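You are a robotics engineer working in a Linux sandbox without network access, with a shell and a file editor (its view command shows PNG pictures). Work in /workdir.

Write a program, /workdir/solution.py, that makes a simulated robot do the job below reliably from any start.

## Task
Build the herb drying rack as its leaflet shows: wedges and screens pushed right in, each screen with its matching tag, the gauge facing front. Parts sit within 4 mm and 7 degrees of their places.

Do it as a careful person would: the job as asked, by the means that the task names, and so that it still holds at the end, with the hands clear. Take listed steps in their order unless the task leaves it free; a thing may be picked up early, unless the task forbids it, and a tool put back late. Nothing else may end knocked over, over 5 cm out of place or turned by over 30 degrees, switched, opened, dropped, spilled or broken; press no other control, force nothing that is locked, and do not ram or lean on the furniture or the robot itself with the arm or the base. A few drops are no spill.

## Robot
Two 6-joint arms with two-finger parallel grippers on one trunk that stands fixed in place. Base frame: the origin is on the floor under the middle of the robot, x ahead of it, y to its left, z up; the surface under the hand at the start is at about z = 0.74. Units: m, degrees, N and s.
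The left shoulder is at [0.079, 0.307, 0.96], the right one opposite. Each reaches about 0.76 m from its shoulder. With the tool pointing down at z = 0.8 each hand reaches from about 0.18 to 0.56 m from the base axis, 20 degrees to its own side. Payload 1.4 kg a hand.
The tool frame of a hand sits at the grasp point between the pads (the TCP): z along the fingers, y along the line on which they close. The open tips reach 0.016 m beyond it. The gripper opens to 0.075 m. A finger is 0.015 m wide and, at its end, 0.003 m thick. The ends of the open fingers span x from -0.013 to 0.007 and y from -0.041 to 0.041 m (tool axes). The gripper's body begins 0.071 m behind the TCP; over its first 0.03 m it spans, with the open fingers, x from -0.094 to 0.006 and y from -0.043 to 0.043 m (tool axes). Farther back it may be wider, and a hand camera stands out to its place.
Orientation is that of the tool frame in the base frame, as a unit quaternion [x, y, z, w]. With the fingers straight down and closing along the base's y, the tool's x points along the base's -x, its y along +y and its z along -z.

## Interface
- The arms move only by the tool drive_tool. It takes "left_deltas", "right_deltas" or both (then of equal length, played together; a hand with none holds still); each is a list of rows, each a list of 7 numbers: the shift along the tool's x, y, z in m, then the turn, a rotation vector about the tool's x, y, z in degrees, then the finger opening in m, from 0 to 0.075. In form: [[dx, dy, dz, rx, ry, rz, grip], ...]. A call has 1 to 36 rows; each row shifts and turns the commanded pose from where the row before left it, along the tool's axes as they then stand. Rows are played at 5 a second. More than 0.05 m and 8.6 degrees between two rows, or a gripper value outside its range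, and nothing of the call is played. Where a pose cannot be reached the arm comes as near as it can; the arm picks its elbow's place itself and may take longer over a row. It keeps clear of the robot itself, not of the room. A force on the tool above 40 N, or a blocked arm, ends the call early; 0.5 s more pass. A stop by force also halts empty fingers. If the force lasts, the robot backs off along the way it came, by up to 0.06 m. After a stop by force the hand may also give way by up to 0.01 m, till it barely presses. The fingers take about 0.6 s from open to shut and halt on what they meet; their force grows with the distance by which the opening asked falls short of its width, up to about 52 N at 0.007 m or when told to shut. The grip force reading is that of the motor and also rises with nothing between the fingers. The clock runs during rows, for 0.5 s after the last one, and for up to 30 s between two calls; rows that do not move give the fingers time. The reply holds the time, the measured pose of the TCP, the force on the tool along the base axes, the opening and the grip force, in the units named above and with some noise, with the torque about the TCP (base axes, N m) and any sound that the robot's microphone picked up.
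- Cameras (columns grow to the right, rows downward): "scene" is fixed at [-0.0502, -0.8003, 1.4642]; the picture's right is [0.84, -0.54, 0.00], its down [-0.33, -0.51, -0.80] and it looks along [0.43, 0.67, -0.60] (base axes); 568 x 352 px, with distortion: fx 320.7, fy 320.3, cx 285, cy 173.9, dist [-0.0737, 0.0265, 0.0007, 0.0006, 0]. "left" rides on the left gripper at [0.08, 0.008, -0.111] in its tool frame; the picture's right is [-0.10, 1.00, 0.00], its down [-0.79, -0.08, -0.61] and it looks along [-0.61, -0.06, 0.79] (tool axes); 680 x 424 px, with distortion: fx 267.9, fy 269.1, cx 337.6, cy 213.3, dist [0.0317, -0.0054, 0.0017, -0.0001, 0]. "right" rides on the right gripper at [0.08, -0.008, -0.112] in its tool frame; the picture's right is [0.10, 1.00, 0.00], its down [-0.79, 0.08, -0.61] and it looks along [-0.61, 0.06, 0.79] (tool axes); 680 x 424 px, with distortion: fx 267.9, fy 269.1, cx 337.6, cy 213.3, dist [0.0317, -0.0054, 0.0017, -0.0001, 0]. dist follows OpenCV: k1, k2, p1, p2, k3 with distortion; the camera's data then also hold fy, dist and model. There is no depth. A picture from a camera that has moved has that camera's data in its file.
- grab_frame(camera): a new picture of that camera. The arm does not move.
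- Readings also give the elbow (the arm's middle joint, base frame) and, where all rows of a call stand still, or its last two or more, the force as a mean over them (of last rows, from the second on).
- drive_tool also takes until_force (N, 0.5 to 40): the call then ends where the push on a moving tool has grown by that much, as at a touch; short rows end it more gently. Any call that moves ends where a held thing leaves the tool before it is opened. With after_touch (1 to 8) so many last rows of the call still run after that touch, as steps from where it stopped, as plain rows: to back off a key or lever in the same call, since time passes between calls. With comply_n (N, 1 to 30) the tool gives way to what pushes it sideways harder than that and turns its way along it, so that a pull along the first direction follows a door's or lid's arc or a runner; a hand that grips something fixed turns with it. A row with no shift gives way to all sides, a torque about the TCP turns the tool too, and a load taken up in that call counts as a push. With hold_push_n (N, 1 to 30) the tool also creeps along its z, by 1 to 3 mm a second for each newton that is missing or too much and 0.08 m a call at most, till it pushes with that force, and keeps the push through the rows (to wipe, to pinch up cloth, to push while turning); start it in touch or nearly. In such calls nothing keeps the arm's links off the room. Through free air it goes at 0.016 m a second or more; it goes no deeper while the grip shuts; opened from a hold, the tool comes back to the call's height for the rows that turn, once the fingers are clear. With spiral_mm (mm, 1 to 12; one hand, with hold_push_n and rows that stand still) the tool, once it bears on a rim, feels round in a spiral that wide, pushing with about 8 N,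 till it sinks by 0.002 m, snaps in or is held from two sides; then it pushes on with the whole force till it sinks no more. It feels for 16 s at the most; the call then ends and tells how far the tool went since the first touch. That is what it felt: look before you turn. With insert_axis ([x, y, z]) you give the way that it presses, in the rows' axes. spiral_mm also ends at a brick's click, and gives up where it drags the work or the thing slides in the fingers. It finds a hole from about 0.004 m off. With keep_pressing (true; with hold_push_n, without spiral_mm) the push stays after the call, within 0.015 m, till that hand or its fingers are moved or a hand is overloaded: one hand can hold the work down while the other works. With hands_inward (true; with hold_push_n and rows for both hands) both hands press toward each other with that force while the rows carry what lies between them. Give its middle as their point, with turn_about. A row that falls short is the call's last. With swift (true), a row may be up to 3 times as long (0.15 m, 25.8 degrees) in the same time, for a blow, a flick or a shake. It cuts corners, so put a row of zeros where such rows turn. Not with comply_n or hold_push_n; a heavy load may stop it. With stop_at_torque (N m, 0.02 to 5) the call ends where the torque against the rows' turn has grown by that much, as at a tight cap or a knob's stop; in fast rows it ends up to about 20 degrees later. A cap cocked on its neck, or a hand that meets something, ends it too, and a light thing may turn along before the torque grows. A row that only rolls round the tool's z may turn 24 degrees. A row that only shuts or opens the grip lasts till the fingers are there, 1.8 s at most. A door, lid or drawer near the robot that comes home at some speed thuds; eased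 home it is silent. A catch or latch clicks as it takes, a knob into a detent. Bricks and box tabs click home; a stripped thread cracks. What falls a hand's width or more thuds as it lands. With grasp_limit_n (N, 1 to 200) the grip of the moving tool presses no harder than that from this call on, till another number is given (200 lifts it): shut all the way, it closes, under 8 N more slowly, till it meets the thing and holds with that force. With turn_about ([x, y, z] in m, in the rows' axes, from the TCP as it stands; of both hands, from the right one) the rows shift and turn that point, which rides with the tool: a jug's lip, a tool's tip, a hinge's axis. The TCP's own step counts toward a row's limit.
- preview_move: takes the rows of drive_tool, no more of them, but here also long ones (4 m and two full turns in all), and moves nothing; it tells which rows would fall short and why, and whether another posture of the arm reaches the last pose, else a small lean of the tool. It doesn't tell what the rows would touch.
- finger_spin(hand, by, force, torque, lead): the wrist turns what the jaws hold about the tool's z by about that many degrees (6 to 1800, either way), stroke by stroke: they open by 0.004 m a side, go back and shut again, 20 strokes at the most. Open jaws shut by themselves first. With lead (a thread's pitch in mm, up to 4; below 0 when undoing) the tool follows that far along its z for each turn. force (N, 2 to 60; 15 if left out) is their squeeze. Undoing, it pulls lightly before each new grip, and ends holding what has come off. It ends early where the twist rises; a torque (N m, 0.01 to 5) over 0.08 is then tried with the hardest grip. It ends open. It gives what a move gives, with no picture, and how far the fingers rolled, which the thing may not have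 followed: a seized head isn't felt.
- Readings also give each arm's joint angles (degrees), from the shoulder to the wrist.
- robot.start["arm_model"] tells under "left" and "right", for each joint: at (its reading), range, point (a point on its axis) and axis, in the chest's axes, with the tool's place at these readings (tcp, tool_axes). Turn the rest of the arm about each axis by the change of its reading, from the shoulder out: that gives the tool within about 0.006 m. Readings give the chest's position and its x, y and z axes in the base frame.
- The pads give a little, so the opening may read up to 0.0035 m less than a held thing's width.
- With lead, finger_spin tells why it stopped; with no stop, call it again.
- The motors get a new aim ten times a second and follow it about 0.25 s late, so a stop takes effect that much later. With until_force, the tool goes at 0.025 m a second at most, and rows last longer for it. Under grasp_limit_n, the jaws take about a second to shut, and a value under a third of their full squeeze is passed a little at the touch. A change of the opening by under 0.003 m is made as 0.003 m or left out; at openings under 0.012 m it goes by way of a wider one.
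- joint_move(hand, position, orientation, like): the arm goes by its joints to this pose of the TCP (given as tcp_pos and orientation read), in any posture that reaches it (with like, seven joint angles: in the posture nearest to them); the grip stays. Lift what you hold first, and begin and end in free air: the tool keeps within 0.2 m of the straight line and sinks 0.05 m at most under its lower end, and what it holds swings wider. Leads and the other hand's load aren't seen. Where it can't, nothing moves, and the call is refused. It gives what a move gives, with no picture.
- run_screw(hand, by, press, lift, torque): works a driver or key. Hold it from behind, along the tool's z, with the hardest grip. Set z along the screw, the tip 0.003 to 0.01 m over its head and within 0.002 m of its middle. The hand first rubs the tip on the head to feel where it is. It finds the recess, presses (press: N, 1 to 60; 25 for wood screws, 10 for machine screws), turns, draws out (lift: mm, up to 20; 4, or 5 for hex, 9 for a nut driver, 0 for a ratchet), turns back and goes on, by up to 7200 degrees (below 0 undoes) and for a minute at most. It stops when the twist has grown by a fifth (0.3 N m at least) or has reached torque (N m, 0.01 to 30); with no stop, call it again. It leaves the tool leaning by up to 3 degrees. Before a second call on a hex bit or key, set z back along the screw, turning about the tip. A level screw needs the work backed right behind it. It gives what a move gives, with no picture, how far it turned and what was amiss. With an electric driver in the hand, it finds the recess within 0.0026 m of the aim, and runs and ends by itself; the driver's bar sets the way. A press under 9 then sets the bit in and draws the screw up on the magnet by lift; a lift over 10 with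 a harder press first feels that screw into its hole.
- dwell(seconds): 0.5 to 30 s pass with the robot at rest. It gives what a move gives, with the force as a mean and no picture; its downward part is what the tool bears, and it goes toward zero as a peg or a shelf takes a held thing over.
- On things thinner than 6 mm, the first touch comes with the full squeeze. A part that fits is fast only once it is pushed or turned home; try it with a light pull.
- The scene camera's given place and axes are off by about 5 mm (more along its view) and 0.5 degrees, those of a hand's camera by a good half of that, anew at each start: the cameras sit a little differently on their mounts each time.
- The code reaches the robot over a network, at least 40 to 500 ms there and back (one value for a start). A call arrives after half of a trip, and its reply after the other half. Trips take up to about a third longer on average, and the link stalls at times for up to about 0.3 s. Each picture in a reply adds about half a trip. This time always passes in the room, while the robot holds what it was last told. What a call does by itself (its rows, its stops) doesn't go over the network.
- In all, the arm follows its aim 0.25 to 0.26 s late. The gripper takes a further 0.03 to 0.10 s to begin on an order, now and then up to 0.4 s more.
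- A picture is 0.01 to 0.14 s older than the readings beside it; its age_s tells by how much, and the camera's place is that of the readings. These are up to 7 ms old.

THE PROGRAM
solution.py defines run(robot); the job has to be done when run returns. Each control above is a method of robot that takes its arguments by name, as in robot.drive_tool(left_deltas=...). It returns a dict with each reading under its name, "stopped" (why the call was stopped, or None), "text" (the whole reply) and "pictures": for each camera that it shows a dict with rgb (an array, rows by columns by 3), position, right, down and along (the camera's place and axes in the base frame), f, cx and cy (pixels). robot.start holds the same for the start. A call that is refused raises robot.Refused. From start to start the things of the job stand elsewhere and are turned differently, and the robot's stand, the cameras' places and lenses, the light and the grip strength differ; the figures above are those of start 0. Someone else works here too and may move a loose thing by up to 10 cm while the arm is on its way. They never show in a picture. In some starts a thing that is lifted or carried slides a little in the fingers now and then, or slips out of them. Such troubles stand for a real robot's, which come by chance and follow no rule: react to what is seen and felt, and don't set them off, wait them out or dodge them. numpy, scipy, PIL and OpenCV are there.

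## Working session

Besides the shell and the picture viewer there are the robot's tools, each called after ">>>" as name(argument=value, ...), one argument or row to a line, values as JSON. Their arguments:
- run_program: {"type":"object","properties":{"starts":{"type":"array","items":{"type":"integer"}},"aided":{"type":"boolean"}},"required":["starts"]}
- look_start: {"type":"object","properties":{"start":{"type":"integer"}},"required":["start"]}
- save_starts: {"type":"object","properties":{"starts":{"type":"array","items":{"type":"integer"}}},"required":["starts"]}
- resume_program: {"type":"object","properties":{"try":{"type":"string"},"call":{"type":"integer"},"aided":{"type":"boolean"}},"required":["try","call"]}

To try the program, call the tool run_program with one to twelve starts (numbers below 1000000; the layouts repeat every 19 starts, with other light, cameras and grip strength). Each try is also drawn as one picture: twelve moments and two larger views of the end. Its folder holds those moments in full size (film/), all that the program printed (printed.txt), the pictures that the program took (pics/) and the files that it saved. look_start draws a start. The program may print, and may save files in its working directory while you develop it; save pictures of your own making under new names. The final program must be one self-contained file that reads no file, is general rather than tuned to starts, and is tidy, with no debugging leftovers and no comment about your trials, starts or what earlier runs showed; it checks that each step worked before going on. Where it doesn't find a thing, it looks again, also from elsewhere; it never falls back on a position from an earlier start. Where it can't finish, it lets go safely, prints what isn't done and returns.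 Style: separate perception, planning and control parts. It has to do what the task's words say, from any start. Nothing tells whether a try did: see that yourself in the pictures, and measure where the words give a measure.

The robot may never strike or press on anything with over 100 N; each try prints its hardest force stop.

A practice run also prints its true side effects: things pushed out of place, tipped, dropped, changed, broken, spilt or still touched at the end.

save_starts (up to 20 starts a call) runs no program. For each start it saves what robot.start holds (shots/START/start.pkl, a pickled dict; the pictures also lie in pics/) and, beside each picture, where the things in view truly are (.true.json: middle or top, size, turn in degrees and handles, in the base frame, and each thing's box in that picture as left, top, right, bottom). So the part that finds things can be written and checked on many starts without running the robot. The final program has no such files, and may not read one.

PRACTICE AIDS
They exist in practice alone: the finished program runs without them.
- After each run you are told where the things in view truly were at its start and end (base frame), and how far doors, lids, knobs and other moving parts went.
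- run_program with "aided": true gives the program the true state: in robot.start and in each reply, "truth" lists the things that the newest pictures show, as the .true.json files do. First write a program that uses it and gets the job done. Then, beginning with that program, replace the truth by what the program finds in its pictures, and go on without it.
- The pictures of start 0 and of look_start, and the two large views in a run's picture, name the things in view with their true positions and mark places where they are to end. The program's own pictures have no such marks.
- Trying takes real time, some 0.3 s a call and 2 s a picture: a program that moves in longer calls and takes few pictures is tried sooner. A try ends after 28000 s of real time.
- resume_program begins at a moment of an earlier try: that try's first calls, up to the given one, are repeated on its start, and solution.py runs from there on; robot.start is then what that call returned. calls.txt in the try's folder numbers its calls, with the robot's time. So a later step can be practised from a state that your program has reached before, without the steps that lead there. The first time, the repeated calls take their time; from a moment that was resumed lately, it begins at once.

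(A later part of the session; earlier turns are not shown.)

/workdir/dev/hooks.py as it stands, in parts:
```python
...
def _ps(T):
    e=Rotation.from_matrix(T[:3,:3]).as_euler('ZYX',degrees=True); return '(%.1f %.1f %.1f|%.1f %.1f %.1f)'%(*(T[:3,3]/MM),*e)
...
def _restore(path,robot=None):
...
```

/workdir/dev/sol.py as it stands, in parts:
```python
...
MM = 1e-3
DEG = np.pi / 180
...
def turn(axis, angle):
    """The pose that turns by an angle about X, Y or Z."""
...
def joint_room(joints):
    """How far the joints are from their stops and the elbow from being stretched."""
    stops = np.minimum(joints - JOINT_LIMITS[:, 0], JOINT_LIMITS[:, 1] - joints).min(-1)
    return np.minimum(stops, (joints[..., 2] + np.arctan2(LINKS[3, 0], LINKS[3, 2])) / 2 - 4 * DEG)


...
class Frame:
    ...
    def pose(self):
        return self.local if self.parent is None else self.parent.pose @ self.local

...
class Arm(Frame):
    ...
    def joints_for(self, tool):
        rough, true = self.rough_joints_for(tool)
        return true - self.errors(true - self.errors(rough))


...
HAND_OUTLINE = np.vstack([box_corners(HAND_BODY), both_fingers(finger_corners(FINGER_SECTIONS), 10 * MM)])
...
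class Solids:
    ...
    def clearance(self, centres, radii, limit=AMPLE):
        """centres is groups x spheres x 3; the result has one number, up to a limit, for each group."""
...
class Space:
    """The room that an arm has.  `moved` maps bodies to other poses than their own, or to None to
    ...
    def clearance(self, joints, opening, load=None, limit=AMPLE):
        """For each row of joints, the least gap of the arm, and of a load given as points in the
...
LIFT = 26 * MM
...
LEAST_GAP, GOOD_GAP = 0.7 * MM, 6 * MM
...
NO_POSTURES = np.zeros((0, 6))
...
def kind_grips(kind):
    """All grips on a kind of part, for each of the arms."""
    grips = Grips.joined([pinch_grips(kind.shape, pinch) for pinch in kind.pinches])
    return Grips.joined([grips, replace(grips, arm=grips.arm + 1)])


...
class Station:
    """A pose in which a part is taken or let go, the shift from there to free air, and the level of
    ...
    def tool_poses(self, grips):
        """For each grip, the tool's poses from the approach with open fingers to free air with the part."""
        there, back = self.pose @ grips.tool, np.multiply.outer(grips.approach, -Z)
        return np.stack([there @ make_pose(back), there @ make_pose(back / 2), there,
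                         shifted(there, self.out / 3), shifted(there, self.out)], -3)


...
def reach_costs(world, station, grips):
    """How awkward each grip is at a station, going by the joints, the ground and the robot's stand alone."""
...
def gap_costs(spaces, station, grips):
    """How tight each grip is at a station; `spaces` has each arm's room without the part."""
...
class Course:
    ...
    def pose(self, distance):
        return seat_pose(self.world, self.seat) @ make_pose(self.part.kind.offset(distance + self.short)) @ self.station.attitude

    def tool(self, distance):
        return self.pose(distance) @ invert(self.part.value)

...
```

```bash
cd /workdir; cat src/50_space.py; sed -n 1,200p src/30_arm.py
```

```text
# ==================================================================================================
# Planning: clearances and paths
# ==================================================================================================

AMPLE = 40 * MM             # clearances are not told apart beyond this
TRAVEL_CLEARANCE = 15 * MM
TRAVEL_HEIGHT = 45 * MM
TRAVEL_ROOM = 2 * DEG
SELF_CLEARANCE = 15 * MM
STEEPEST_TRAY = 20 * DEG
BATCH = 100                 # postures that are worked on at once

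# The surroundings, with a margin for how they vary: in the board's frame the table, the wall on the
# left and the other things on the right, then the leaning leaflet; in the robot's frame its stand.
TABLE = np.array([block((-260, 900), 3000, (-200, -BOARD_THICKNESS))[0], block(3000, (570, 900), 3000)[0],
                  block((-200, 300), (-900, -590), (-50, 22))[0]])
LEAFLET = shift_mm(200, -45, -BOARD_THICKNESS) @ turn(Y, 33 * DEG), np.array([block((0, 200), (-850, 300), (0, 340))[0]])
UNEXPLORED = np.array([block((-230, 260), 1100, (-50, 60))[0]])
STAND = np.array([block((-100, 159), 860, (775, 853))[0], block((-200, 40), 140, (0, 2000))[0]])
STAND_MARGIN = 26 * MM      # which the robot keeps by itself with all but its cameras

FINGER_SLACK = np.clip(-FINGER_POINTS[:, 2] * 0.03, 0, None)
MOVING_SPHERES = SPHERE_LINKS >= 2
ROOT_SPHERES = np.flatnonzero(SPHERE_LINKS <= 1)
HAND_SPHERES = np.flatnonzero(SPHERE_LINKS == 6)
HAND_OUTLINE = np.vstack([box_corners(HAND_BODY), both_fingers(finger_corners(FINGER_SECTIONS), 10 * MM)])


def batches(rows):
    return np.array_split(rows, 1 + len(rows) // BATCH)


def hand_spheres(opening):
    """Centres and radii, in the tool's axes, that cover a hand."""
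    spheres = ARM_SPHERES[6]
    return (np.vstack([both_fingers(FINGER_POINTS, opening), spheres[:, :3]]),
            np.concatenate([FINGER_SLACK, FINGER_SLACK, spheres[:, 3]]))


def coarse_spheres(arm, joints, opening, load=None):
    """A few spheres that cover an arm, its fingers and what they hold, for each row of joints."""
    links = arm.links_at(joints)
    fingers = both_fingers(np.array([[0, 2, 6], [-8, 5, -14], [-5, 10, -40], [-35, 10, -40], [-70, 12, -58]]) * MM, opening)
    radii = np.tile(np.array([13, 20, 22, 24, 28]) * MM, 2)
    if load is not None:
        fingers = np.vstack([fingers, transform(load.value, load.shape.probes[::4])])
        radii = np.pad(radii, (0, len(fingers) - len(radii)), constant_values=3 * MM)
    centres = np.concatenate([sphere_centres(links), transform(links[..., 6, :, :], fingers)], -2)
    return centres, np.broadcast_to(np.concatenate([SPHERE_RADII, radii]), centres.shape[:-1])


class Solids:
    """Boxes at their poses, and the clearance of groups of spheres from them."""

    def __init__(self, placed):
        self.items = []
        for pose, boxes in placed:
            corners = transform(pose, box_corners(boxes))
            self.items.append((invert(pose), boxes, corners.min(0), corners.max(0)))

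    def clearance(self, centres, radii, limit=AMPLE):
        """centres is groups x spheres x 3; the result has one number, up to a limit, for each group."""
        if len(centres) > BATCH:
            return np.concatenate([self.clearance(batch, radii, limit) for batch in batches(centres)])
        result = np.full(len(centres), limit)
        lows, highs = centres - radii[:, None], centres + radii[:, None]
        group_lows, group_highs = lows.min(1), highs.max(1)
        for back, boxes, low, high in self.items:
            groups = np.flatnonzero(((group_lows < high + result[:, None]) & (group_highs > low - result[:, None])).all(1))
            reach = result[groups, None]
            near = lows[groups, :, 2] < high[2] + reach
            for axis in (0, 1):
                near &= (lows[groups, :, axis] < high[axis] + reach) & (highs[groups, :, axis] > low[axis] - reach)
            rows, spheres = np.nonzero(near)
            distances = box_distance(transform(back, centres[groups[rows], spheres]), boxes).min(1) - radii[spheres]
            np.minimum.at(result, groups[rows], distances)
        return result


def sphere_gaps(centres, radii, others, other_radii):
    """The least gap between each group of spheres and other spheres, which may be fixed."""
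    squares = ((centres ** 2).sum(-1)[..., None] + (others ** 2).sum(-1)[..., None, :]
               - 2 * centres @ np.swapaxes(others, -1, -2))
    return (np.sqrt(np.maximum(squares, 0)) - radii[..., None] - other_radii).min((-1, -2))


class Space:
    """The room that an arm has.  `moved` maps bodies to other poses than their own, or to None to
    leave them out; `other_joints` are postures of the other arm to keep clear of, if not its own."""

    def __init__(self, world, arm, moved=None, other_joints=None):
        self.arm, self.load = arm, world.load_of(arm)
        other = world.other_arm(arm)
        other_load = None if other_joints is None else world.load_of(other)
        poses = {body: body.pose for body in world.bodies if body.known and body not in (self.load, other_load)}
        poses.update(moved or {})
        placed = [(pose, body.shape.boxes) for body, pose in poses.items() if pose is not None]
        placed += [(np.eye(4), UNEXPLORED)] * world.searching
        self.solids, self.stand = Solids([(np.eye(4), TABLE), *placed, LEAFLET]), Solids([(world.robot.pose, STAND)])
        other_joints = other.joints[None] if other_joints is None else np.reshape(other_joints, (-1, 6))
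        centres, radii = coarse_spheres(other, other_joints, other.opening, other_load)
        self.others = centres.reshape(-1, 3), radii.ravel()

    def apart(self, joints):
        """The least clearance from the other arm in any of some postures."""
        return sphere_gaps(*coarse_spheres(self.arm, joints, FULL_OPENING, self.load), *self.others).min() - SELF_CLEARANCE

    def clearance(self, joints, opening, load=None, limit=AMPLE):
        """For each row of joints, the least gap of the arm, and of a load given as points in the
        tool's axes, to anything else."""
        if len(joints) > BATCH:
            return np.concatenate([self.clearance(batch, opening, load, limit) for batch in batches(joints)])
        links = self.arm.links_at(joints)
        points, radii = hand_spheres(opening)
        on_camera = np.flatnonzero(points[:, 0] > 50 * MM)
        if load is not None:
            points, radii = np.vstack([points, load]), np.pad(radii, (0, len(load)))
        arm_centres = sphere_centres(links)
        between = MOVING_SPHERES & (SPHERE_LINKS < 6)
        centres = np.concatenate([transform(links[:, 6], points), arm_centres[:, between]], 1)
        radii = np.concatenate([radii, SPHERE_RADII[between]])
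        margins = STAND_MARGIN * ~np.isin(np.arange(len(radii)), on_camera)
        gaps = [self.solids.clearance(centres, radii, limit), self.stand.clearance(centres, radii + margins, limit)]
        bulk = np.flatnonzero((radii > 5 * MM) | (np.arange(len(radii)) % 9 == 0))
        gaps.append(sphere_gaps(arm_centres[:, HAND_SPHERES], SPHERE_RADII[HAND_SPHERES],
                                arm_centres[:, ROOT_SPHERES], SPHERE_RADII[ROOT_SPHERES]))
        if len(self.others[0]):
            gaps.append(sphere_gaps(centres[:, bulk], radii[bulk], *self.others) - SELF_CLEARANCE)
            gaps.append(sphere_gaps(arm_centres, SPHERE_RADII, *self.others) - SELF_CLEARANCE)
        return np.min(gaps, 0)


def cheapest_route(weights, most_legs=5):
    """The nodes on the cheapest way from node 0 to node 1."""
    costs, sources = weights[0], []
    for _ in range(most_legs - 1):
        totals = costs[:, None] + weights
        sources.append(totals.argmin(0))
        costs = totals.min(0)
    route = [1]
    for previous in reversed(sources):
        route.insert(0, previous[route[0]])
    return [node for node, _ in itertools.groupby([0, *route])] if np.isfinite(costs[1]) else None


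def free_route(nodes, blockage, most_checks):
    """A short way along straight legs from node 0 to node 1, or None.  blockage(i, j) gives a point
    at which a leg is blocked, if any; legs that pass near such points are tried last."""
    lengths = length(nodes[:, None] - nodes)
    weights, checked = (lengths ** 1.15 + 0.02) * (1 - np.eye(len(nodes))), np.zeros(lengths.shape, bool)
    for _ in range(most_checks):
        route = cheapest_route(weights)
        leg = route and next((leg for leg in zip(route, route[1:]) if not checked[leg]), None)
        if leg is None:
            return route
        checked[leg], point = True, blockage(*leg)
        if point is not None:
            away = length(nodes - point)
            weights += ~checked * 0.1 * np.exp((lengths ** 2 - (away[:, None] + away) ** 2) / 0.1 ** 2)
            weights[leg] = np.inf
    return None


JOINT_LEVERS = np.array([0.5, 0.5, 0.45, 0.28, 0.2, 0.12])


def joint_line(start, end, spacing):
    count = 1 + int(length((end - start) * JOINT_LEVERS) / spacing)
    return np.linspace(start, end, count + 1)


def plan_path(world, arm, goal, opening, space=None):
    """Closely spaced joint rows from where an arm is to a goal, with the clearance at each, or None."""
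    space, start, part, rng = space or Space(world, arm), arm.joints, world.load_of(arm), world.rng
    load = None if part is None else transform(part.value, part.shape.probes)
    ends, outline = np.array([start, goal]), HAND_OUTLINE if part is None else np.vstack([HAND_OUTLINE, load])
    end_gaps, end_rooms = space.clearance(ends, opening, load), joint_room(ends)

    def allowed(joints):
        away = length((joints[:, None] - ends) * JOINT_LEVERS)
        needed = np.minimum((end_gaps - 0.7 * MM - 0.1 * np.minimum(away, 0.01) + 0.15 * np.maximum(away - 0.02, 0)).min(1),
                            TRAVEL_CLEARANCE)
        good = joint_room(joints) >= min(TRAVEL_ROOM, end_rooms.min() - 0.01 * DEG)
        poses = arm.links_at(np.vstack([joints, ends]))[:, 6]
        heights = transform(poses, outline)[..., 2].min(1)
        good &= heights[:-2] >= np.minimum((heights[-2:] - 4 * MM + 0.3 * np.maximum(away - 0.03, 0)).min(1), TRAVEL_HEIGHT)
        if part is not None and part.kind.level:
            uprights = (poses @ part.value)[:, 2, 2]
            good &= uprights[:-2] >= min(np.cos(STEEPEST_TRAY), uprights[-2:].min() - 0.02)
        if good.any():
            good[good] = space.clearance(joints[good], opening, load) >= needed[good]
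        return good

    def blockage(i, j):
        line = joint_line(nodes[i], nodes[j], 6 * MM)
        for rows in (line[2::6], line):
            blocked = rows[~allowed(rows)]
            if len(blocked):
                return blocked[len(blocked) // 2] * JOINT_LEVERS
        return None

    tools = arm.links_at(ends)[:, 6]
    escapes = np.array([shifted(tool, distance * way) for tool in tools for way in (Z, -X, -tool[:3, 2])
                        for distance in (0.02, 0.045, 0.08)])
    for count in (0, 60, 200, 400):
        fractions = np.clip(rng.uniform(-0.4, 1.4, count), 0, 1)
        scale = rng.choice([0.03, 0.07, 0.14, 0.24], (count, 1))
        vias = shifted(blend(*tools, fractions), scale * (rng.normal(0, 0.6, (count, 3)) + (-0.3, 0, 0.7)))
        vias[:, :3, :3] = turn(Z, rng.normal(0, 2 * scale[:, 0]))[:, :3, :3] @ vias[:, :3, :3]
        loose = start + fractions[:, None] * (goal - start) + 0.6 * scale * rng.normal(size=(count, 6)) / JOINT_LEVERS
        vias = np.vstack([arm.joints_for(escapes), arm.joints_for(vias), loose[::2]])
        nodes = np.vstack([ends, vias[allowed(vias)]])
        path = free_route(nodes * JOINT_LEVERS, blockage, 12 + count // 2)
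        if path is not None:
            rows = np.vstack([start, *(joint_line(nodes[i], nodes[j], 3 * MM)[1:] for i, j in zip(path, path[1:]))])
            return rows, space.clearance(rows, opening, load)
    return None


def parking_postures(world, arm, postures):
    """Raised postures of an arm, those first that best keep out of the way of the other arm's postures."""
    rng, count = world.rng, 200
    side = np.sign(ARM_ROOTS[arm.side][1, 3])
    places = rng.uniform((0.18, 0.1, 0.98), (0.36, 0.6, 1.15), (count, 3)) * (1, side, 1)
    tools = aimed_tool(places, side * rng.uniform(-20, 50, count) * DEG, rng.uniform(5, 60, count) * DEG)
    joints = arm.joints_for(world.robot.pose @ tools)
    good = joint_room(joints) > 2 * TRAVEL_ROOM
    good &= Space(world, arm, other_joints=postures).clearance(joints, arm.opening) > 0.7 * AMPLE
    others = world.other_arm(arm).links_at(postures)[:, 6, :3, 3]
    apart = length(transform(world.robot.pose, places[good])[:, None] - others).min(1)
    return joints[good][np.argsort(0.2 * length((joints[good] - arm.joints) * JOINT_LEVERS) - np.minimum(apart, 0.45))]


# ==================================================================================================
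# Arms.  Joint angles are counted from the pose with the upper arm upright and the hand ahead, and
# poses are given from the point where the first joint's axis meets the height of the shoulder.
# ==================================================================================================

SIDES = ("left", "right")
ARM_ROOTS = {"left": shift_mm(60, 300, 960), "right": shift_mm(60, -300, 960)}
LINKS = np.array([[0, 0, 0], [20, 0, 0], [0, 0, 264], [245, 0, 60], [74, 0, 0], [0, 0, 0]]) * MM
JOINT_AXES = np.array([Z, Y, Y, Y, Z, X])
JOINT_LIMITS = np.array([[-148, 148], [-88, 118], [-88, 85], [-88, 85], [-88, 88], [-118, 118]]) * DEG
WRIST_TO_TOOL = shift_mm(166.3, 0, -44.1) @ turn(Y, np.pi / 2)
FULL_OPENING = 75 * MM


def link_poses(joints):
    """The poses of the six links and of the tool."""
    pose, poses = np.eye(4), []
    for i in range(6):
        pose = pose @ make_pose(LINKS[i]) @ turn(JOINT_AXES[i], joints[..., i])
        poses.append(pose)
    return np.stack([*poses, pose @ WRIST_TO_TOOL], -3)


def tool_pose(joints):
    return link_poses(joints)[..., 6, :, :]


def solve_joints(tool):
    """The joint angles for a tool pose; the elbow is straight where the pose is out of reach."""
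    wrist = tool @ invert(WRIST_TO_TOOL)
    place = wrist[..., :3, 3]
    heading = np.arctan2(place[..., 1], place[..., 0])
    m = turn(Z, -heading) @ wrist
    swing = np.arcsin(np.clip(m[..., 1, 0], -1, 1))
    dip = np.arctan2(-m[..., 2, 0], m[..., 0, 0])
    roll = np.arctan2(-m[..., 1, 2], m[..., 1, 1])
    out = length(place[..., :2]) - LINKS[1, 0] - LINKS[4, 0] * np.cos(dip)
    up = place[..., 2] + LINKS[4, 0] * np.sin(dip)
    upper, fore = length(LINKS[2]), length(LINKS[3])
    bend = np.arccos(np.clip((out ** 2 + up ** 2 - upper ** 2 - fore ** 2) / (2 * upper * fore), -1, 1))
    shoulder = np.arctan2(out, up) - np.arctan2(fore * np.sin(bend), upper + fore * np.cos(bend))
    elbow = bend - np.arctan2(LINKS[3, 0], LINKS[3, 2])
    return np.stack([heading, shoulder, elbow, dip - shoulder - elbow, swing, roll], -1)


def joint_room(joints):
    """How far the joints are from their stops and the elbow from being stretched."""
    stops = np.minimum(joints - JOINT_LIMITS[:, 0], JOINT_LIMITS[:, 1] - joints).min(-1)
    return np.minimum(stops, (joints[..., 2] + np.arctan2(LINKS[3, 0], LINKS[3, 2])) / 2 - 4 * DEG)


def joint_twists(poses):
    """The twist of the tool, about the arm's root, for a turn of each joint."""
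    axes = (poses[..., :6, :3, :3] @ JOINT_AXES[:, :, None])[..., 0]
    return np.concatenate([np.cross(poses[..., :6, :3, 3], axes), axes], -1)


LINK_MASSES = np.array([0, 1.0, 0.9, 0.45, 0.4, 0.6])
LINK_MIDDLES = np.array([[0, 0, 0], [0, 0, 132], [122, 0, 30], [37, 0, 20], [0, 0, 0], [76, 0, -4]]) * MM


def gravity_torques(poses):
    middles = (poses[..., :6, :3, :3] @ LINK_MIDDLES[:, :, None])[..., 0] + poses[..., :6, :3, 3]
    twists = joint_twists(poses)
    rises = twists[..., :, None, 2] + np.cross(twists[..., :, None, 3:], middles[..., None, :, :])[..., 2]
    return -9.81 * (np.triu(rises) @ LINK_MASSES)


# A joint's true angle differs from its reading by an offset, by sag under the torque that it bears,
# by backlash and by a remainder that changes from posture to posture: these are the last four rows of
# error terms.  The first row is a twist of the tool about the root, which the joints make between them,
# up to some angle, and by which the tool's place is read about right in the home pose.
ARM_ERROR_USUAL = np.concatenate([np.array([1, 0, -1.3]) * MM, np.array([
    0, -1.05, 0,
    0, 0.3, 0.15, 0, 0, 0,
    0, 0.05, 0.01, 0.36, 0.6, 0.3,
    -0.09, 0, 0, 0.12, 0.1, 0,
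    0, 0, 0, 0, 0, 0]) * DEG])
ARM_ERROR_SPREAD = np.concatenate([np.array([40, 40, 40]) * MM, np.array([
    0.2, 0.4, 0.1,
    0.5, 0.5, 0.5, 2.5, 2, 2.2,
    0, 0.04, 0.04, 0.15, 0.25, 0.3,
    0.04, 0, 0, 0.06, 0.06, 0.05,
    0.05, 0.04, 0.04, 0.08, 0.08, 0.1]) * DEG])
LARGEST_SHARE = 8.6 * DEG
HOME_POSE = shift_mm(337, 0, 30) @ turn(Y, np.pi)
HOME_ERROR_SPREAD = 1.5 * MM
CAMERA_ERROR_SPREAD = np.array([2.5 * MM] * 3 + [0.7 * DEG] * 3)


def joint_error_factors(poses, heading_drift):
    """What the joints' own error terms are multiplied by; heading_drift is joint 1's last way."""
    torques = gravity_torques(poses)
    slack = np.tanh(torques / 0.03)
    slack[..., 0] = heading_drift
    return np.stack([np.ones_like(torques), torques, slack, np.ones_like(torques)], -2)


def excess(shares):
    return np.maximum(np.abs(shares).max(-1, keepdims=True) / LARGEST_SHARE, 1)


def share_factors(poses, twist):
    """The matrix that gives each joint's share in making a twist."""
    twists = joint_twists(poses)
    factors = np.linalg.solve(twists @ np.swapaxes(twists, -1, -2) + 2e-5 * np.eye(6), twists)
    return factors / excess(factors @ twist)[..., None]


# A finger's sections from the tip back, in the tool's axes: z, the back edge's x, and the thickness.
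FINGER_SECTIONS = np.array([[16, -4, 2.5], [0, -19, 4.5], [-10, -28, 6.5], [-20, -38, 10], [-32, -50, 15.5],
                            [-41, -63, 19.5], [-48, -80, 22], [-52, -96, 23], [-70, -96, 28]]) * MM
FINGER_FRONT = 7 * MM
PAD_SPOTS = np.array([[-1, 0, 11], [-3, 0, 6], [-5, 0, 1]]) * MM
PAD = make_pose(PAD_SPOTS[1])
HAND_BODY = block((-96, 8), 84, (-90, -61))[0]


def finger_corners(sections):
    """Corners of the finger on the side of +y, with the hand shut."""
    return np.array([(x, y, z) for z, back, thickness in sections
                     for x in (FINGER_FRONT, back) for y in (0, thickness)])


def finger_points():
    points = []
    for z in np.array([16, 12, 8, 4, 0, -5, -10, -16, -22, -29, -36, -43, -48, -52, -61, -70]) * MM:
        back, thickness = (np.interp(-z, -FINGER_SECTIONS[:, 0], FINGER_SECTIONS[:, i]) for i in (1, 2))
        count = min(2 + int((FINGER_FRONT - back) / (6 * MM)), 7)
        points += [(x, y, z) for x in np.linspace(FINGER_FRONT, back, count) for y in (0, thickness)]
        points += [(x, thickness / 2, z) for x in (FINGER_FRONT, back) if thickness > 8 * MM]
    return np.array(points)


FINGER_POINTS = finger_points()
FINGER_HULLS = [finger_corners(FINGER_SECTIONS[:4]), finger_corners(FINGER_SECTIONS[3:6]),
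                finger_corners(FINGER_SECTIONS[5:])]


def sphere_row(start, end, count, radius):
    return np.column_stack([np.linspace(start, end, count), np.full(count, radius)]) * MM


# Spheres that cover the rest of the arm, as x, y, z and radius, by the index of their link.
ARM_SPHERES = {
    0: sphere_row((0, 0, -75), (15, 0, 0), 3, 55),
    1: sphere_row((0, 0, 50), (0, 0, 264), 6, 45),
    2: sphere_row((10, 0, 50), (245, 0, 60), 8, 38),
    3: np.vstack([sphere_row((25, 0, 0), (50, 0, 5), 2, 36), sphere_row((74, 0, 47), (74, 0, 70), 2, 36)]),
    6: np.vstack([*(sphere_row((-86, y, -78), (-3, y, -78), 6, 13) for y in (-32, -11, 11, 32)),
                  sphere_row((-44, 0, -105), (-44, 0, -175), 5, 31), sphere_row((-83, -9, -97), (-83, 9, -97), 2, 16),
                  sphere_row((-10, 0, -121), (70, 0, -121), 9, 9), sphere_row((88, -9, -121), (88, 9, -121), 2, 17)]),
}
HAND_LUMPS = np.array([[0, 0, 4, 20], [-8, 0, -20, 34], [-10, 0, -65, 46], [-65, 0, -70, 46], [-44, 0, -125, 36],
                       [-44, 0, -170, 40], [30, 0, -121, 18], [82, 0, -121, 27]]) * MM
CAMERA_SPHERE = ARM_SPHERES[6][-2:].mean(0)
HAND_BODY_SPHERE = ARM_SPHERES[6][0, 3]
SPHERE_RADII = np.concatenate([spheres[:, 3] for spheres in ARM_SPHERES.values()])
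SPHERE_LINKS = np.concatenate([np.full(len(spheres), link) for link, spheres in ARM_SPHERES.items()])


def sphere_centres(poses):
    return np.concatenate([transform(poses[..., link, :, :], spheres[:, :3])
                           for link, spheres in ARM_SPHERES.items()], -2)


def both_fingers(points, opening):
    """Points of one finger, placed on both fingers at an opening."""
    one = points + opening / 2 * Y
    return np.vstack([one, one * (1, -1, 1)])


def aimed_tool(position, yaw=0.0, pitch=0.0, roll=0.0):
    """A tool pose.  With no turn the fingers point down, and pitch raises them toward +x."""
    return make_pose(position) @ turn(Z, yaw) @ turn(Y, np.pi - np.asarray(pitch)) @ turn(Z, roll)
```

```bash
cd /workdir/dev; export OMP_NUM_THREADS=1 OPENBLAS_NUM_THREADS=1
cat > t58.py <<'E'
import sys; sys.argv=sys.argv[:1]
__name__='x'; exec(open('/workdir/dev/rp.py').read())
import time
rig=_restore('/workdir/runs/045_start97/ck_round_c624.pkl'); w=rig.world; seat=w.seats[6]; p=[p for p in w.parts if p.kind is seat.kind][0]
for b in w.bodies: print(b.name,b.known,_ps(b.pose))
p.known=True
g=kind_grips(p.kind); st=Station(p.pose,LIFT*Z); c=reach_costs(w,st,g); ok=np.isfinite(c); print(len(g),ok.sum())
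h=st.pose[2]@g.tool; low=(h[:,:3]@HAND_OUTLINE.T).min(1)+h[:,3]-np.abs(h[:,1])*g.width/2; print('above ground',(low>LEAST_GAP).sum())
sp=[Space(w,a,{p:None},NO_POSTURES) for a in w.arms]
for i in np.flatnonzero(low>0):
    a=w.arms[g.arm[i]]; j=a.joints_for(st.tool_poses(g[i]))
    print(g.arm[i],_ps(st.pose@g.tool[i]@turn(Y,np.pi)),'low %.1f cost %.1f reach %.1f gap %.1f'%(low[i]/MM,g.cost[i],c[i],gap_costs(sp,st,g[[i]])[0]),'room %.0f'%(joint_room(j).min()/DEG),sp[g.arm[i]].clearance(j,.046)/MM)
E
python3 t58.py | cut -c1-150 | head -90
```

```text
work board True (0.0 0.0 0.0|0.0 0.0 0.0)
rack base True (75.2 -0.3 0.1|-0.1 -0.1 -0.0)
side frame True (75.6 -72.3 26.3|-0.1 -0.0 -0.0)
side frame True (75.6 71.7 26.3|-179.7 0.1 0.0)
top bar True (75.4 0.3 204.2|-0.2 0.1 0.2)
wedge True (75.7 -71.0 221.2|-90.5 3.9 -0.0)
wedge True (74.9 72.5 220.8|92.1 0.8 0.5)
nettle screen True (58.2 -1.6 48.4|0.1 0.0 -0.1)
nettle tag False (-92.8 2.2 1.7|-174.3 89.8 -13.0)
calendula screen True (82.7 205.0 0.2|0.1 -0.0 0.0)
calendula tag True (-115.2 395.9 4.8|-0.1 0.1 0.2)
lavender screen True (-77.3 205.0 0.1|0.1 0.0 0.1)
lavender tag True (-45.4 334.0 4.8|-0.2 0.4 0.0)
chamomile screen True (82.6 -205.0 0.4|0.1 0.1 -0.2)
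chamomile tag True (-44.9 396.1 4.7|-0.5 -0.0 0.2)
gauge True (78.9 -395.0 5.7|0.6 1.5 -0.0)
16928 1283
above ground 24
0 (-108.9 -3.3 17.1|-161.3 -5.2 -0.1) low 0.5 cost 2.0 reach 0.0 gap inf room 19 [24.4 12.5  0.5  9.2 26.5]
0 (-109.8 -3.6 17.2|-161.3 -0.2 -0.1) low 1.2 cost 2.4 reach 0.0 gap 0.5 room 22 [25.2 13.2  1.2  9.9 27.2]
0 (-110.7 -3.9 17.3|-161.3 4.8 -0.1) low 1.0 cost 2.4 reach 0.0 gap 0.5 room 24 [23.1 13.   1.   9.7 25. ]
0 (-115.1 -5.4 16.3|-161.3 29.8 -0.1) low 0.4 cost 3.0 reach 0.0 gap inf room 28 [-5.4  0.   0.4  5.4  5.4]
0 (-116.0 -5.7 15.9|-161.3 34.8 -0.1) low 0.4 cost 2.4 reach 0.0 gap inf room 28 [-9.5 -7.4 -6.8 -2.8  3. ]
0 (-112.6 -4.5 17.1|18.7 -4.8 0.1) low 0.6 cost 2.0 reach 0.0 gap inf room 25 [24.5 12.5  0.6  9.2 26.6]
0 (-111.7 -4.2 17.3|18.7 0.2 0.1) low 1.2 cost 2.0 reach 0.0 gap 0.5 room 24 [22.2 13.2  1.2  9.9 22.4]
0 (-110.8 -3.9 17.3|18.7 5.2 0.1) low 1.0 cost 2.4 reach 0.0 gap inf room 22 [ 9.6  6.8 -5.2  3.5 10.9]
0 (-106.4 -2.4 16.3|18.8 30.2 0.1) low 0.4 cost 3.0 reach inf gap inf room 1 [-18.  -17.6 -16.9 -19.5 -10.6]
0 (-105.6 -2.1 15.8|18.8 35.2 0.1) low 0.4 cost 2.4 reach inf gap inf room -10 [-36.2 -29.2 -20.3 -22.  -21.8]
0 (-112.7 -4.6 17.1|-161.3 -5.2 -0.1) low 0.5 cost 2.0 reach 0.0 gap inf room 20 [24.4 12.5  0.5  9.2 26.5]
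0 (-113.6 -4.9 17.3|-161.3 -0.2 -0.1) low 1.2 cost 2.0 reach 0.0 gap 0.5 room 22 [25.2 13.2  1.2  9.9 27.2]
0 (-114.5 -5.2 17.3|-161.3 4.8 -0.1) low 1.0 cost 2.4 reach 0.0 gap 0.5 room 24 [19.5 13.   1.   9.7 21.4]
0 (-119.7 -7.0 15.9|-161.3 34.8 -0.1) low 0.4 cost 3.0 reach 0.0 gap inf room 27 [-13.1 -10.3 -10.1  -5.9  -0.6]
0 (-116.4 -5.8 17.1|18.7 -4.8 0.1) low 0.6 cost 2.4 reach 0.0 gap inf room 25 [24.5 12.6  0.6  9.3 26.6]
0 (-115.5 -5.5 17.3|18.7 0.2 0.1) low 1.2 cost 2.4 reach 0.0 gap 0.5 room 24 [25.2 13.2  1.2  9.9 25.9]
0 (-114.6 -5.2 17.3|18.7 5.2 0.1) low 1.0 cost 3.0 reach 0.0 gap inf room 22 [12.   6.8 -2.9  3.5 13.5]
0 (-110.2 -3.7 16.3|18.8 30.2 0.1) low 0.4 cost 3.0 reach 0.6 gap inf room 2 [-14.4 -17.9 -16.  -16.9 -10.6]
0 (-109.4 -3.4 15.8|18.8 35.2 0.1) low 0.4 cost 2.0 reach inf gap inf room -8 [-32.1 -25.  -16.6 -17.9 -17.8]
0 (-100.3 -0.4 9.2|-160.6 -85.2 -0.6) low 0.8 cost 2.4 reach inf gap inf room -59 [-49.4 -52.7 -56.1 -48.9 -38.8]
0 (-100.4 -0.4 10.1|-161.0 -80.2 -0.3) low 0.5 cost 2.4 reach inf gap inf room -52 [-40.  -44.3 -48.9 -41.4 -38.5]
0 (-100.5 -0.4 11.1|-161.1 -75.2 -0.2) low 0.2 cost 2.4 reach inf gap inf room -46 [-31.8 -40.5 -40.2 -36.9 -31.1]
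0 (-100.7 -0.5 12.0|-161.1 -70.2 -0.2) low 0.0 cost 2.4 reach inf gap inf room -40 [-36.  -38.6 -34.4 -28.  -24.5]
0 (-111.1 -4.0 16.0|-161.3 29.8 -0.1) low 0.1 cost 2.4 reach 0.0 gap inf room 28 [-1.6  3.9  0.1  8.7  9.3]
0 (-111.7 -4.2 15.9|-161.3 34.8 -0.1) low 0.4 cost 2.4 reach 0.0 gap inf room 28 [-5.4 -4.  -3.6  0.8  7.1]
0 (-121.2 -7.4 8.3|5.7 -89.8 13.0) low 0.5 cost 1.7 reach inf gap inf room -66 [-85.9 -74.9 -63.9 -63.4 -62.4]
0 (-121.2 -7.5 9.3|18.2 -84.8 0.6) low 0.8 cost 2.0 reach inf gap inf room -48 [-79.  -67.2 -56.1 -56.1 -56.1]
0 (-121.2 -7.4 10.2|18.4 -79.8 0.3) low 0.5 cost 2.0 reach inf gap inf room -21 [-69.1 -61.5 -50.7 -50.7 -45.5]
0 (-121.1 -7.4 11.2|18.5 -74.8 0.2) low 0.2 cost 2.4 reach inf gap inf room -8 [-54.4 -54.  -44.1 -42.2 -30.6]
0 (-110.4 -3.8 15.9|18.8 30.2 0.1) low 0.1 cost 2.4 reach 0.6 gap inf room 2 [-14.3 -18.2 -15.8 -16.7 -10.9]
0 (-109.8 -3.6 15.9|18.8 35.2 0.1) low 0.5 cost 2.4 reach inf gap inf room -8 [-31.6 -24.5 -16.1 -17.4 -17.2]
0 (-104.1 -1.6 9.2|-160.6 -85.2 -0.6) low 0.9 cost 1.8 reach inf gap inf room -59 [-49.8 -53.2 -56.6 -49.3 -36.4]
0 (-104.1 -1.7 10.1|-161.0 -80.2 -0.3) low 0.5 cost 2.0 reach inf gap inf room -52 [-40.1 -44.6 -49.2 -41.7 -38.2]
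0 (-104.3 -1.7 11.1|-161.1 -75.2 -0.2) low 0.2 cost 2.4 reach inf gap inf room -46 [-34.2 -38.2 -40.5 -37.4 -32.9]
0 (-104.5 -1.8 12.0|-161.1 -70.2 -0.2) low 0.0 cost 2.4 reach inf gap inf room -40 [-36.7 -38.1 -34.3 -26.6 -22. ]
0 (-114.9 -5.3 16.0|-161.3 29.8 -0.1) low 0.1 cost 2.4 reach 0.0 gap inf room 28 [-5.2  0.2  0.1  5.7  5.7]
0 (-115.5 -5.5 15.9|-161.3 34.8 -0.1) low 0.5 cost 2.4 reach 0.0 gap inf room 28 [-9.  -7.  -6.4 -2.4  3.5]
0 (-125.0 -8.7 8.3|5.7 -89.8 13.0) low 0.5 cost 3.0 reach inf gap inf room -66 [-89.5 -78.6 -67.6 -67.1 -66.2]
0 (-125.0 -8.7 9.3|18.2 -84.8 0.6) low 0.8 cost 3.0 reach inf gap inf room -49 [-82.9 -71.2 -59.7 -59.7 -59.7]
0 (-125.0 -8.7 10.2|18.4 -79.8 0.3) low 0.5 cost 3.0 reach inf gap inf room -22 [-69.1 -65.1 -54.3 -54.3 -47. ]
0 (-124.9 -8.7 11.2|18.5 -74.8 0.2) low 0.2 cost 2.4 reach inf gap inf room -9 [-58.5 -55.2 -47.7 -45.2 -34.8]
0 (-124.7 -8.6 12.1|18.6 -69.8 0.2) low 0.0 cost 3.0 reach inf gap inf room 0 [-48.6 -38.6 -35.6 -29.4 -21. ]
0 (-114.2 -5.1 16.0|18.8 30.2 0.1) low 0.1 cost 2.4 reach 0.4 gap inf room 4 [-13.7 -18.2 -12.4 -12.9 -10.9]
0 (-113.6 -4.9 15.9|18.8 35.2 0.1) low 0.5 cost 3.0 reach inf gap inf room -6 [-27.4 -20.4 -14.9 -15.6 -16.8]
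1 (-108.9 -3.3 17.1|-161.3 -5.2 -0.1) low 0.5 cost 2.0 reach inf gap inf room -43 [24.4 12.5  0.5  9.2 26.5]
1 (-109.8 -3.6 17.2|-161.3 -0.2 -0.1) low 1.2 cost 2.4 reach inf gap 0.5 room -42 [25.2 13.2  1.2  9.9 27.2]
1 (-110.7 -3.9 17.3|-161.3 4.8 -0.1) low 1.0 cost 2.4 reach inf gap 0.5 room -41 [23.1 13.   1.   9.7 25. ]
1 (-115.1 -5.4 16.3|-161.3 29.8 -0.1) low 0.4 cost 3.0 reach inf gap inf room -37 [-5.4  0.   0.4  5.4  5.4]
1 (-116.0 -5.7 15.9|-161.3 34.8 -0.1) low 0.4 cost 2.4 reach inf gap inf room -37 [-9.5 -7.4 -6.8 -2.8  3. ]
1 (-112.6 -4.5 17.1|18.7 -4.8 0.1) low 0.6 cost 2.0 reach 0.0 gap inf room 43 [24.  12.5  0.6  9.2 22.5]
1 (-111.7 -4.2 17.3|18.7 0.2 0.1) low 1.2 cost 2.0 reach 0.0 gap 0.5 room 40 [5.1 5.  1.2 5.1 5.4]
1 (-110.8 -3.9 17.3|18.7 5.2 0.1) low 1.0 cost 2.4 reach 0.0 gap inf room 36 [-11.7 -10.6  -9.6  -9.6  -9.6]
1 (-106.4 -2.4 16.3|18.8 30.2 0.1) low 0.4 cost 3.0 reach inf gap inf room -5 [-39.4 -35.4 -32.1 -34.9 -35.9]
1 (-105.6 -2.1 15.8|18.8 35.2 0.1) low 0.4 cost 2.4 reach inf gap inf room -20 [-40.3 -35.1 -37.5 -36.2 -42. ]
1 (-112.7 -4.6 17.1|-161.3 -5.2 -0.1) low 0.5 cost 2.0 reach inf gap inf room -43 [24.4 12.5  0.5  9.2 26.5]
1 (-113.6 -4.9 17.3|-161.3 -0.2 -0.1) low 1.2 cost 2.0 reach inf gap 0.5 room -41 [25.2 13.2  1.2  9.9 27.2]
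1 (-114.5 -5.2 17.3|-161.3 4.8 -0.1) low 1.0 cost 2.4 reach inf gap 0.5 room -40 [19.5 13.   1.   9.7 21.4]
1 (-119.7 -7.0 15.9|-161.3 34.8 -0.1) low 0.4 cost 3.0 reach inf gap inf room -37 [-13.1 -10.3 -10.1  -5.9  -0.6]
1 (-116.4 -5.8 17.1|18.7 -4.8 0.1) low 0.6 cost 2.4 reach 0.0 gap inf room 43 [24.5 12.6  0.6  9.3 26.4]
1 (-115.5 -5.5 17.3|18.7 0.2 0.1) low 1.2 cost 2.4 reach 0.0 gap 0.5 room 40 [9.  9.  1.2 9.1 9.3]
1 (-114.6 -5.2 17.3|18.7 5.2 0.1) low 1.0 cost 3.0 reach 0.0 gap inf room 37 [-7.9 -6.8 -5.7 -5.7 -5.7]
1 (-110.2 -3.7 16.3|18.8 30.2 0.1) low 0.4 cost 3.0 reach inf gap inf room -3 [-38.2 -35.3 -31.6 -33.7 -34.7]
1 (-109.4 -3.4 15.8|18.8 35.2 0.1) low 0.4 cost 2.0 reach inf gap inf room -16 [-40.3 -35.1 -36.3 -36.2 -38.2]
1 (-100.3 -0.4 9.2|-160.6 -85.2 -0.6) low 0.8 cost 2.4 reach inf gap inf room -60 [-46.3 -51.  -55.9 -48.7 -34. ]
1 (-100.4 -0.4 10.1|-161.0 -80.2 -0.3) low 0.5 cost 2.4 reach inf gap inf room -59 [-36.4 -42.  -47.9 -40.5 -34.8]
1 (-100.5 -0.4 11.1|-161.1 -75.2 -0.2) low 0.2 cost 2.4 reach inf gap inf room -58 [-38.8 -32.5 -38.9 -33.3 -37.1]
1 (-100.7 -0.5 12.0|-161.1 -70.2 -0.2) low 0.0 cost 2.4 reach inf gap inf room -57 [-35.5 -35.1 -36.5 -35.2 -34.7]
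1 (-111.1 -4.0 16.0|-161.3 29.8 -0.1) low 0.1 cost 2.4 reach inf gap inf room -38 [-1.6  3.9  0.1  8.7  9.3]
1 (-111.7 -4.2 15.9|-161.3 34.8 -0.1) low 0.4 cost 2.4 reach inf gap inf room -38 [-5.4 -4.  -3.6  0.8  7.1]
1 (-121.2 -7.4 8.3|5.7 -89.8 13.0) low 0.5 cost 1.7 reach inf gap inf room -68 [ -94.9  -94.5  -94.5 -100.4  -85.5]
1 (-121.2 -7.5 9.3|18.2 -84.8 0.6) low 0.8 cost 2.0 reach inf gap inf room -59 [-86.9 -88.2 -88.7 -80.7 -63.4]
1 (-121.2 -7.4 10.2|18.4 -79.8 0.3) low 0.5 cost 2.0 reach inf gap inf room -48 [-69.1 -67.8 -69.7 -61.1 -45.5]
```

```bash
cd /workdir; grep -h "other arm" runs/*/log.txt | cut -c1-260 | head -20; grep -l "other arm" runs/*/log.txt
```

```text
right -0.0 0 0 0.774 'right hand would fall short: row 3, 4, 5, 6, 7, 8, 9, 10, 11, 12, 13, 14, 15, 16, 17, 18, 19, 20, 21, 22, 23, 24, 25, 26, 27, 28, 29, 30, 31, 32, 33, 34, 35 (row 3: the arm would meet the other arm; short by 0.006 m and 0.0 degrees; no cl
right -0.0 0 15 0.774 'right hand would fall short: row 1, 2, 3, 4, 5, 6, 7, 8, 9, 10, 11, 12, 13, 14, 15, 16, 17, 18, 19, 20, 21, 22, 23, 24, 25, 26, 27, 28, 29, 30, 31, 32, 33, 34, 35 (row 1: the arm would meet the other arm; short by 0.075 m and 4.0 degrees
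right -0.0 0 30 0.774 'right hand would fall short: row 1, 2, 3, 4, 5, 6, 7, 8, 9, 10, 11, 12, 13, 14, 15, 16, 17, 18, 19, 20, 21, 22, 23, 24, 25, 26, 27, 28, 29, 30, 31, 32, 33, 34, 35 (row 1: the arm would meet the other arm; short by 0.082 m and 8.0 degrees
right -0.0 0 50 0.774 'right hand would fall short: row 1, 2, 3, 4, 5, 6, 7, 8, 9, 10, 11, 12, 13, 14, 15, 16, 17, 18, 19, 20, 21, 22, 23, 24, 25, 26, 27, 28, 29, 30, 31, 32, 33, 34, 35 (row 1: the arm would meet the other arm; short by 0.124 m and 20.0 degree
right -0.0 0 30 0.8 'right hand would fall short: row 1, 2, 3, 4, 5, 6, 7, 8, 9, 10, 11, 12, 13, 14, 15, 16, 17, 18, 19, 20, 21, 22, 23, 24, 25, 26, 27, 28, 29, 30, 31, 32, 33, 34, 35 (row 1: the arm would meet the other arm; short by 0.079 m and 8.0 degrees; 
right -0.0 0 50 0.82 'right hand would fall short: row 1, 2, 3, 4, 5, 6, 7, 8, 9, 10, 11, 12, 13, 14, 15, 16, 17, 18, 19, 20, 21, 22, 23, 24, 25, 26, 27, 28, 29, 30, 31, 32, 33, 34, 35 (row 1: the arm would meet the other arm; short by 0.102 m and 19.0 degrees
right -0.0 0 70 0.84 'right hand would fall short: row 1, 2, 3, 4, 5, 6, 7, 8, 9, 10, 11, 12, 13, 14, 15, 16, 17, 18, 19, 20, 21, 22, 23, 24, 25, 26, 27, 28, 29, 30, 31, 32, 33, 34, 35 (row 1: the arm would meet the other arm; short by 0.095 m and 25.0 degrees
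right -0.0 0 70 0.88 'right hand would fall short: row 1, 2, 3, 4, 5, 6, 7, 8, 9, 10, 11, 12, 13, 14, 15, 16, 17, 18, 19, 20, 21, 22, 23, 24, 25, 26, 27, 28, 29, 30, 31, 32, 33, 34, 35 (row 1: the arm would meet the other arm; short by 0.07 m and 21.0 degrees;
  291 c591   TEXT left hand out of reach, approached as far as the arm can: row 19 (row 19: the arm would meet the other arm; short by 0.005 m and 4.0 degrees)
runs/036_start1/log.txt
runs/045_start99/log.txt
```

```bash
cd /workdir; cat src/60_control.py
```

```text
# ==================================================================================================
# Control.  The joints act like springs between their commands and their angles, so a load is carried
# and a push is made by commanding the joints ahead of where they are meant to be.
# ==================================================================================================

JOINT_STIFFNESS = np.array([80, 80, 80, 10, 10, 10])        # newton metres for each radian
LARGEST_TRIM = 11 * MM, 3 * DEG
TRIM_GAINS = (0.8, 0.55, 0.45, 0.4, 0.4, 0.4, 0.4, 0.4)
LARGEST_TRAIL = 20 * MM
NO_FORCE_LIMIT = 200
ROWS_PER_CALL = 36
FASTEST_ROW = 35 * MM
FASTEST_LOADED_ROW = 20 * MM
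LARGEST_ROW_TURN = 7 * DEG


class Setback(Exception):
    """A step did not go as planned; it may be tried again."""


def commanded_pose(arm, joints):
    """The pose, in the robot's frame, that is read at these joint angles."""
    return ARM_ROOTS[arm.side] @ tool_pose(joints)


def pushing_lead(arm, joints, point, force):
    """How far commands must be ahead for a point in the tool's axes to push with a force in the board's."""
    links, force = link_poses(joints), force @ arm.parent.pose[:3, :3]
    moment = np.cross(place_of(links[..., 6, :, :], point), force)
    twists = joint_twists(links)
    return (twists[..., :3] @ force + (twists[..., 3:] @ moment[..., None])[..., 0]) / JOINT_STIFFNESS


def limited(trim, joints):
    """A trim of the commands, scaled down if it would move the tool too far."""
    return trim / max(1, *np.divide(gap_between(tool_pose(joints), tool_pose(joints + trim)), LARGEST_TRIM))


def paced(poses, gaps, fastest):
    """The indices that thin closely spaced poses to rows, which are the shorter the less clearance there is."""
    shifts, angles = gap_between(poses[:-1], poses[1:])
    travelled = np.cumsum(shifts + 0.1 * angles)
    near = np.array([gaps[max(0, i - 8):i + 10].min() for i in range(len(shifts))])
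    steps = np.clip(np.minimum(0.8 * near, 6 * MM + 0.6 * np.minimum(travelled, travelled[-1] - travelled)), 4 * MM, fastest)
    indices, filled = [], 0.0
    for index, share in enumerate(np.maximum((shifts + 0.1 * angles) / steps, angles / LARGEST_ROW_TURN)):
        if filled + share > 1 and filled > 0:
            indices.append(index)
            filled = 0.0
        filled += share
    return [*indices, len(poses) - 1]


class Orders:
    """What an arm was last told: the joint angles that it is meant to have, by how much its commands
    are ahead of them, the share of that which makes up for friction, and the opening.  After a stop,
    or after many small rows, the commanded pose is in doubt till it has been set anew."""

    def __init__(self, joints):
        self.opening, self.in_doubt = FULL_OPENING, False
        self.restart(joints)

    def restart(self, joints):
        self.aim, self.lead, self.trim = joints, np.zeros(6), np.zeros(6)


class Rig:
    """The robot's controls, kept in step with the estimate."""

    def __init__(self, robot, world):
        self.robot, self.world = robot, world
        self.orders = {arm: Orders(arm.joints) for arm in world.arms}
        self.angles = {arm: robot.start[arm.side + "_joint angles"] for arm in world.arms}

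    def _take(self, reply):
        for arm in self.world.arms:
            if arm.side + "_tcp_pos" in reply:
                self.world.estimate.arm_moved(arm, read_joints(reply, arm.side))
                arm.opening, self.angles[arm] = max(reply[arm.side + "_grip_width"], 0.0), reply[arm.side + "_joint angles"]

    def drive(self, arm, aims, leads, still=0, **options):
        """Plays rows of joint angles and leads, followed by some rows that stand still."""
        orders = self.orders[arm]
        poses = [commanded_pose(arm, orders.aim + orders.lead)]
        for pose in commanded_pose(arm, aims + leads):
            shift, angle = gap_between(poses[-1], pose)
            count = 1 + int(max(shift / FASTEST_ROW, angle / LARGEST_ROW_TURN) / 1.15)
            poses.extend(blend(poses[-1], pose, np.arange(1, count + 1) / count))
        poses = np.array(poses + poses[-1:] * still)
        twists = pose_twist(invert(poses[:-1]) @ poses[1:]) / (1, 1, 1, DEG, DEG, DEG)
        rows = [[*twist, orders.opening] for twist in twists.round(6).tolist()]
        for first in range(0, len(rows), ROWS_PER_CALL):
            try:
                reply = self.robot.drive_tool(**{arm.side + "_deltas": rows[first:first + ROWS_PER_CALL]}, **options)
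            except self.robot.Refused as refusal:
                reply = {"stopped": f"refused, {refusal}"}
            self._take(reply)
            trouble = reply["stopped"] or ("out of reach" in reply["text"] and "out of reach")
            if trouble:
                for each in self.world.arms:
                    self.orders[each].restart(each.joints)
                    self.orders[each].in_doubt = True
                raise Setback(f"the {arm.side} arm was stopped: {trouble}")
        orders.aim, orders.lead = aims[-1], leads[-1]

    def renew_command(self, arm):
        orders = self.orders[arm]
        pose, orders.in_doubt = commanded_pose(arm, orders.aim + orders.lead), False
        with suppress(self.robot.Refused):
            self._take(self.robot.joint_move(hand=arm.side, position=pose[:3, 3].tolist(), like=list(map(float, self.angles[arm])),
                                             orientation=Rotation.from_matrix(pose[:3, :3]).as_quat().tolist()))

    def pause(self):
        self._take(self.robot.dwell(seconds=1.0))

    def set_fingers(self, arm, opening):
        orders, opening = self.orders[arm], float(np.clip(opening, 0, FULL_OPENING))
        if abs(opening - orders.opening) > 0.5 * MM:
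            orders.opening = opening
            self.drive(arm, orders.aim[None], orders.lead[None], 2)

    def shut_fingers(self, arm, force=NO_FORCE_LIMIT):
        orders = self.orders[arm]
        orders.opening = 0.0
        self.drive(arm, orders.aim[None], orders.lead[None], 4, grasp_limit_n=force)

    def carrying_lead(self, arm, joints):
        part = self.world.load_of(arm)
        if part is None:
            return np.zeros_like(joints)
        return pushing_lead(arm, joints, place_of(part.value, part.shape.mass_centre), part.kind.weight * Z)

    def follow(self, arm, tools, push=None, still=0):
        """Takes the tool through true poses, one for each row.  A push, given as a point in the tool's
        axes and a force, builds up on the way."""
        orders, aims = self.orders[arm], arm.joints_for(tools)
        if joint_room(aims).min() < min(joint_room(orders.aim), 0) - 2 * DEG:
            raise Setback(f"the {arm.side} arm can't reach that far")
        lead = orders.trim + self.carrying_lead(arm, aims[-1]) + (pushing_lead(arm, aims[-1], *push) if push else 0)
        self.drive(arm, aims, np.linspace(orders.lead, lead, len(aims) + 1)[1:], still)

    def glide(self, arm, tool, push=None, step=4 * MM, rows=1, still=0):
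        """Moves the tool straight to a true pose, in at least some number of rows."""
        start = arm.links_at(self.orders[arm].aim)[6]
        shift, angle = gap_between(start, tool)
        count = max(rows, 1 + int(max(shift / step, angle / (LARGEST_ROW_TURN / 2))))
        self.follow(arm, blend(start, tool, np.arange(1, count + 1) / count), push, still)

    def settle(self, arm, tool, points, tolerance, free_way=0 * Z):
        """Goes to a pose, and trims the commands till points that ride with the tool are near their
        places.  Along a free way they need be only a third as near."""
        orders = self.orders[arm]
        self.glide(arm, tool)
        for gain in TRIM_GAINS:
            errors = transform(arm.pose, points) - transform(tool, points)
            if length(errors - 2 / 3 * np.outer(errors @ free_way, free_way)).max() < tolerance:
                return
            orders.trim = limited(orders.trim + gain * (orders.aim - arm.joints), orders.aim)
            self.glide(arm, tool)
        if length(transform(arm.pose, points) - transform(tool, points)).max() > tolerance + 5 * MM:
            raise Setback(f"the {arm.side} hand doesn't get to its place")

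    def stir(self, arm, tool, push, radius):
        """Keeps up a push while the tool circles across it, ever wider and then back to the middle."""
        radii = radius * np.interp(np.arange(36), (0, 29, 35), (0.2, 1, 0))
        angles = np.arange(36) * 40 * DEG + self.world.rng.uniform(0, 2 * np.pi)
        offsets = np.column_stack([np.cos(angles), np.sin(angles), 0 * angles]) @ aligning(Z, unit(push[1])).T
        self.follow(arm, shifted(tool, radii[:, None] * offsets), push)

    def relax(self, arm):
        """Takes the commands back to where the joints are, so that the hand stays put when it lets go."""
        orders = self.orders[arm]
        orders.trim, orders.in_doubt = np.zeros(6), True
        self.drive(arm, np.linspace(orders.aim, arm.joints, 4)[1:], np.linspace(orders.lead, orders.trim, 4)[1:])

    def try_travel(self, arm, goal):
        """Goes to a posture if there is a free way to it as things stand."""
        path, orders = plan_path(self.world, arm, goal, arm.opening), self.orders[arm]
        if path is not None:
            if orders.in_doubt:
                self.renew_command(arm)
            fastest = FASTEST_LOADED_ROW if self.world.load_of(arm) else FASTEST_ROW
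            aims = path[0][paced(tool_pose(path[0]), path[1], fastest)]
            orders.trim = np.zeros(6)
            self.drive(arm, aims, self.carrying_lead(arm, aims), 1)
            if gap_between(tool_pose(arm.joints), tool_pose(goal))[0] > LARGEST_TRAIL:
                orders.restart(arm.joints)
                orders.in_doubt = True
                raise Setback(f"the {arm.side} arm has not arrived")
        return path is not None

    def try_park(self, arm, postures=NO_POSTURES):
        postures = np.vstack([postures, self.world.other_arm(arm).joints])
        return any(self.try_travel(arm, goal) for goal in parking_postures(self.world, arm, postures)[:3])

    def park(self, arm, postures=NO_POSTURES):
        """Takes an arm out of the way of some postures of the other one, which goes first if it has this one shut in."""
        if not (self.try_park(arm, postures) or (self.try_park(self.world.other_arm(arm)) and self.try_park(arm, postures))):
            raise Setback(f"the {arm.side} arm can't make way")

    def rise(self, arm):
        if arm.pose[2, 3] < 100 * MM:
            self.park(arm, NO_POSTURES)

    def travel(self, arm, goal, later=()):
        """Goes to a posture.  The other arm, if it holds nothing, makes way for it and for postures to
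        be taken later."""
        postures, other = np.vstack([goal, *later]), self.world.other_arm(arm)
        idle = self.world.load_of(other) is None
        if (idle and Space(self.world, arm).apart(postures) < TRAVEL_CLEARANCE) or not self.try_travel(arm, goal):
            if idle:
                self.park(other, postures)
            if not self.try_travel(arm, goal):
                raise Setback(f"there is no free way for the {arm.side} arm")

    def picture(self, arm):
        return self.world.picture(arm, self.robot.grab_frame(camera=arm.side)["pictures"][arm.side]["rgb"])
```

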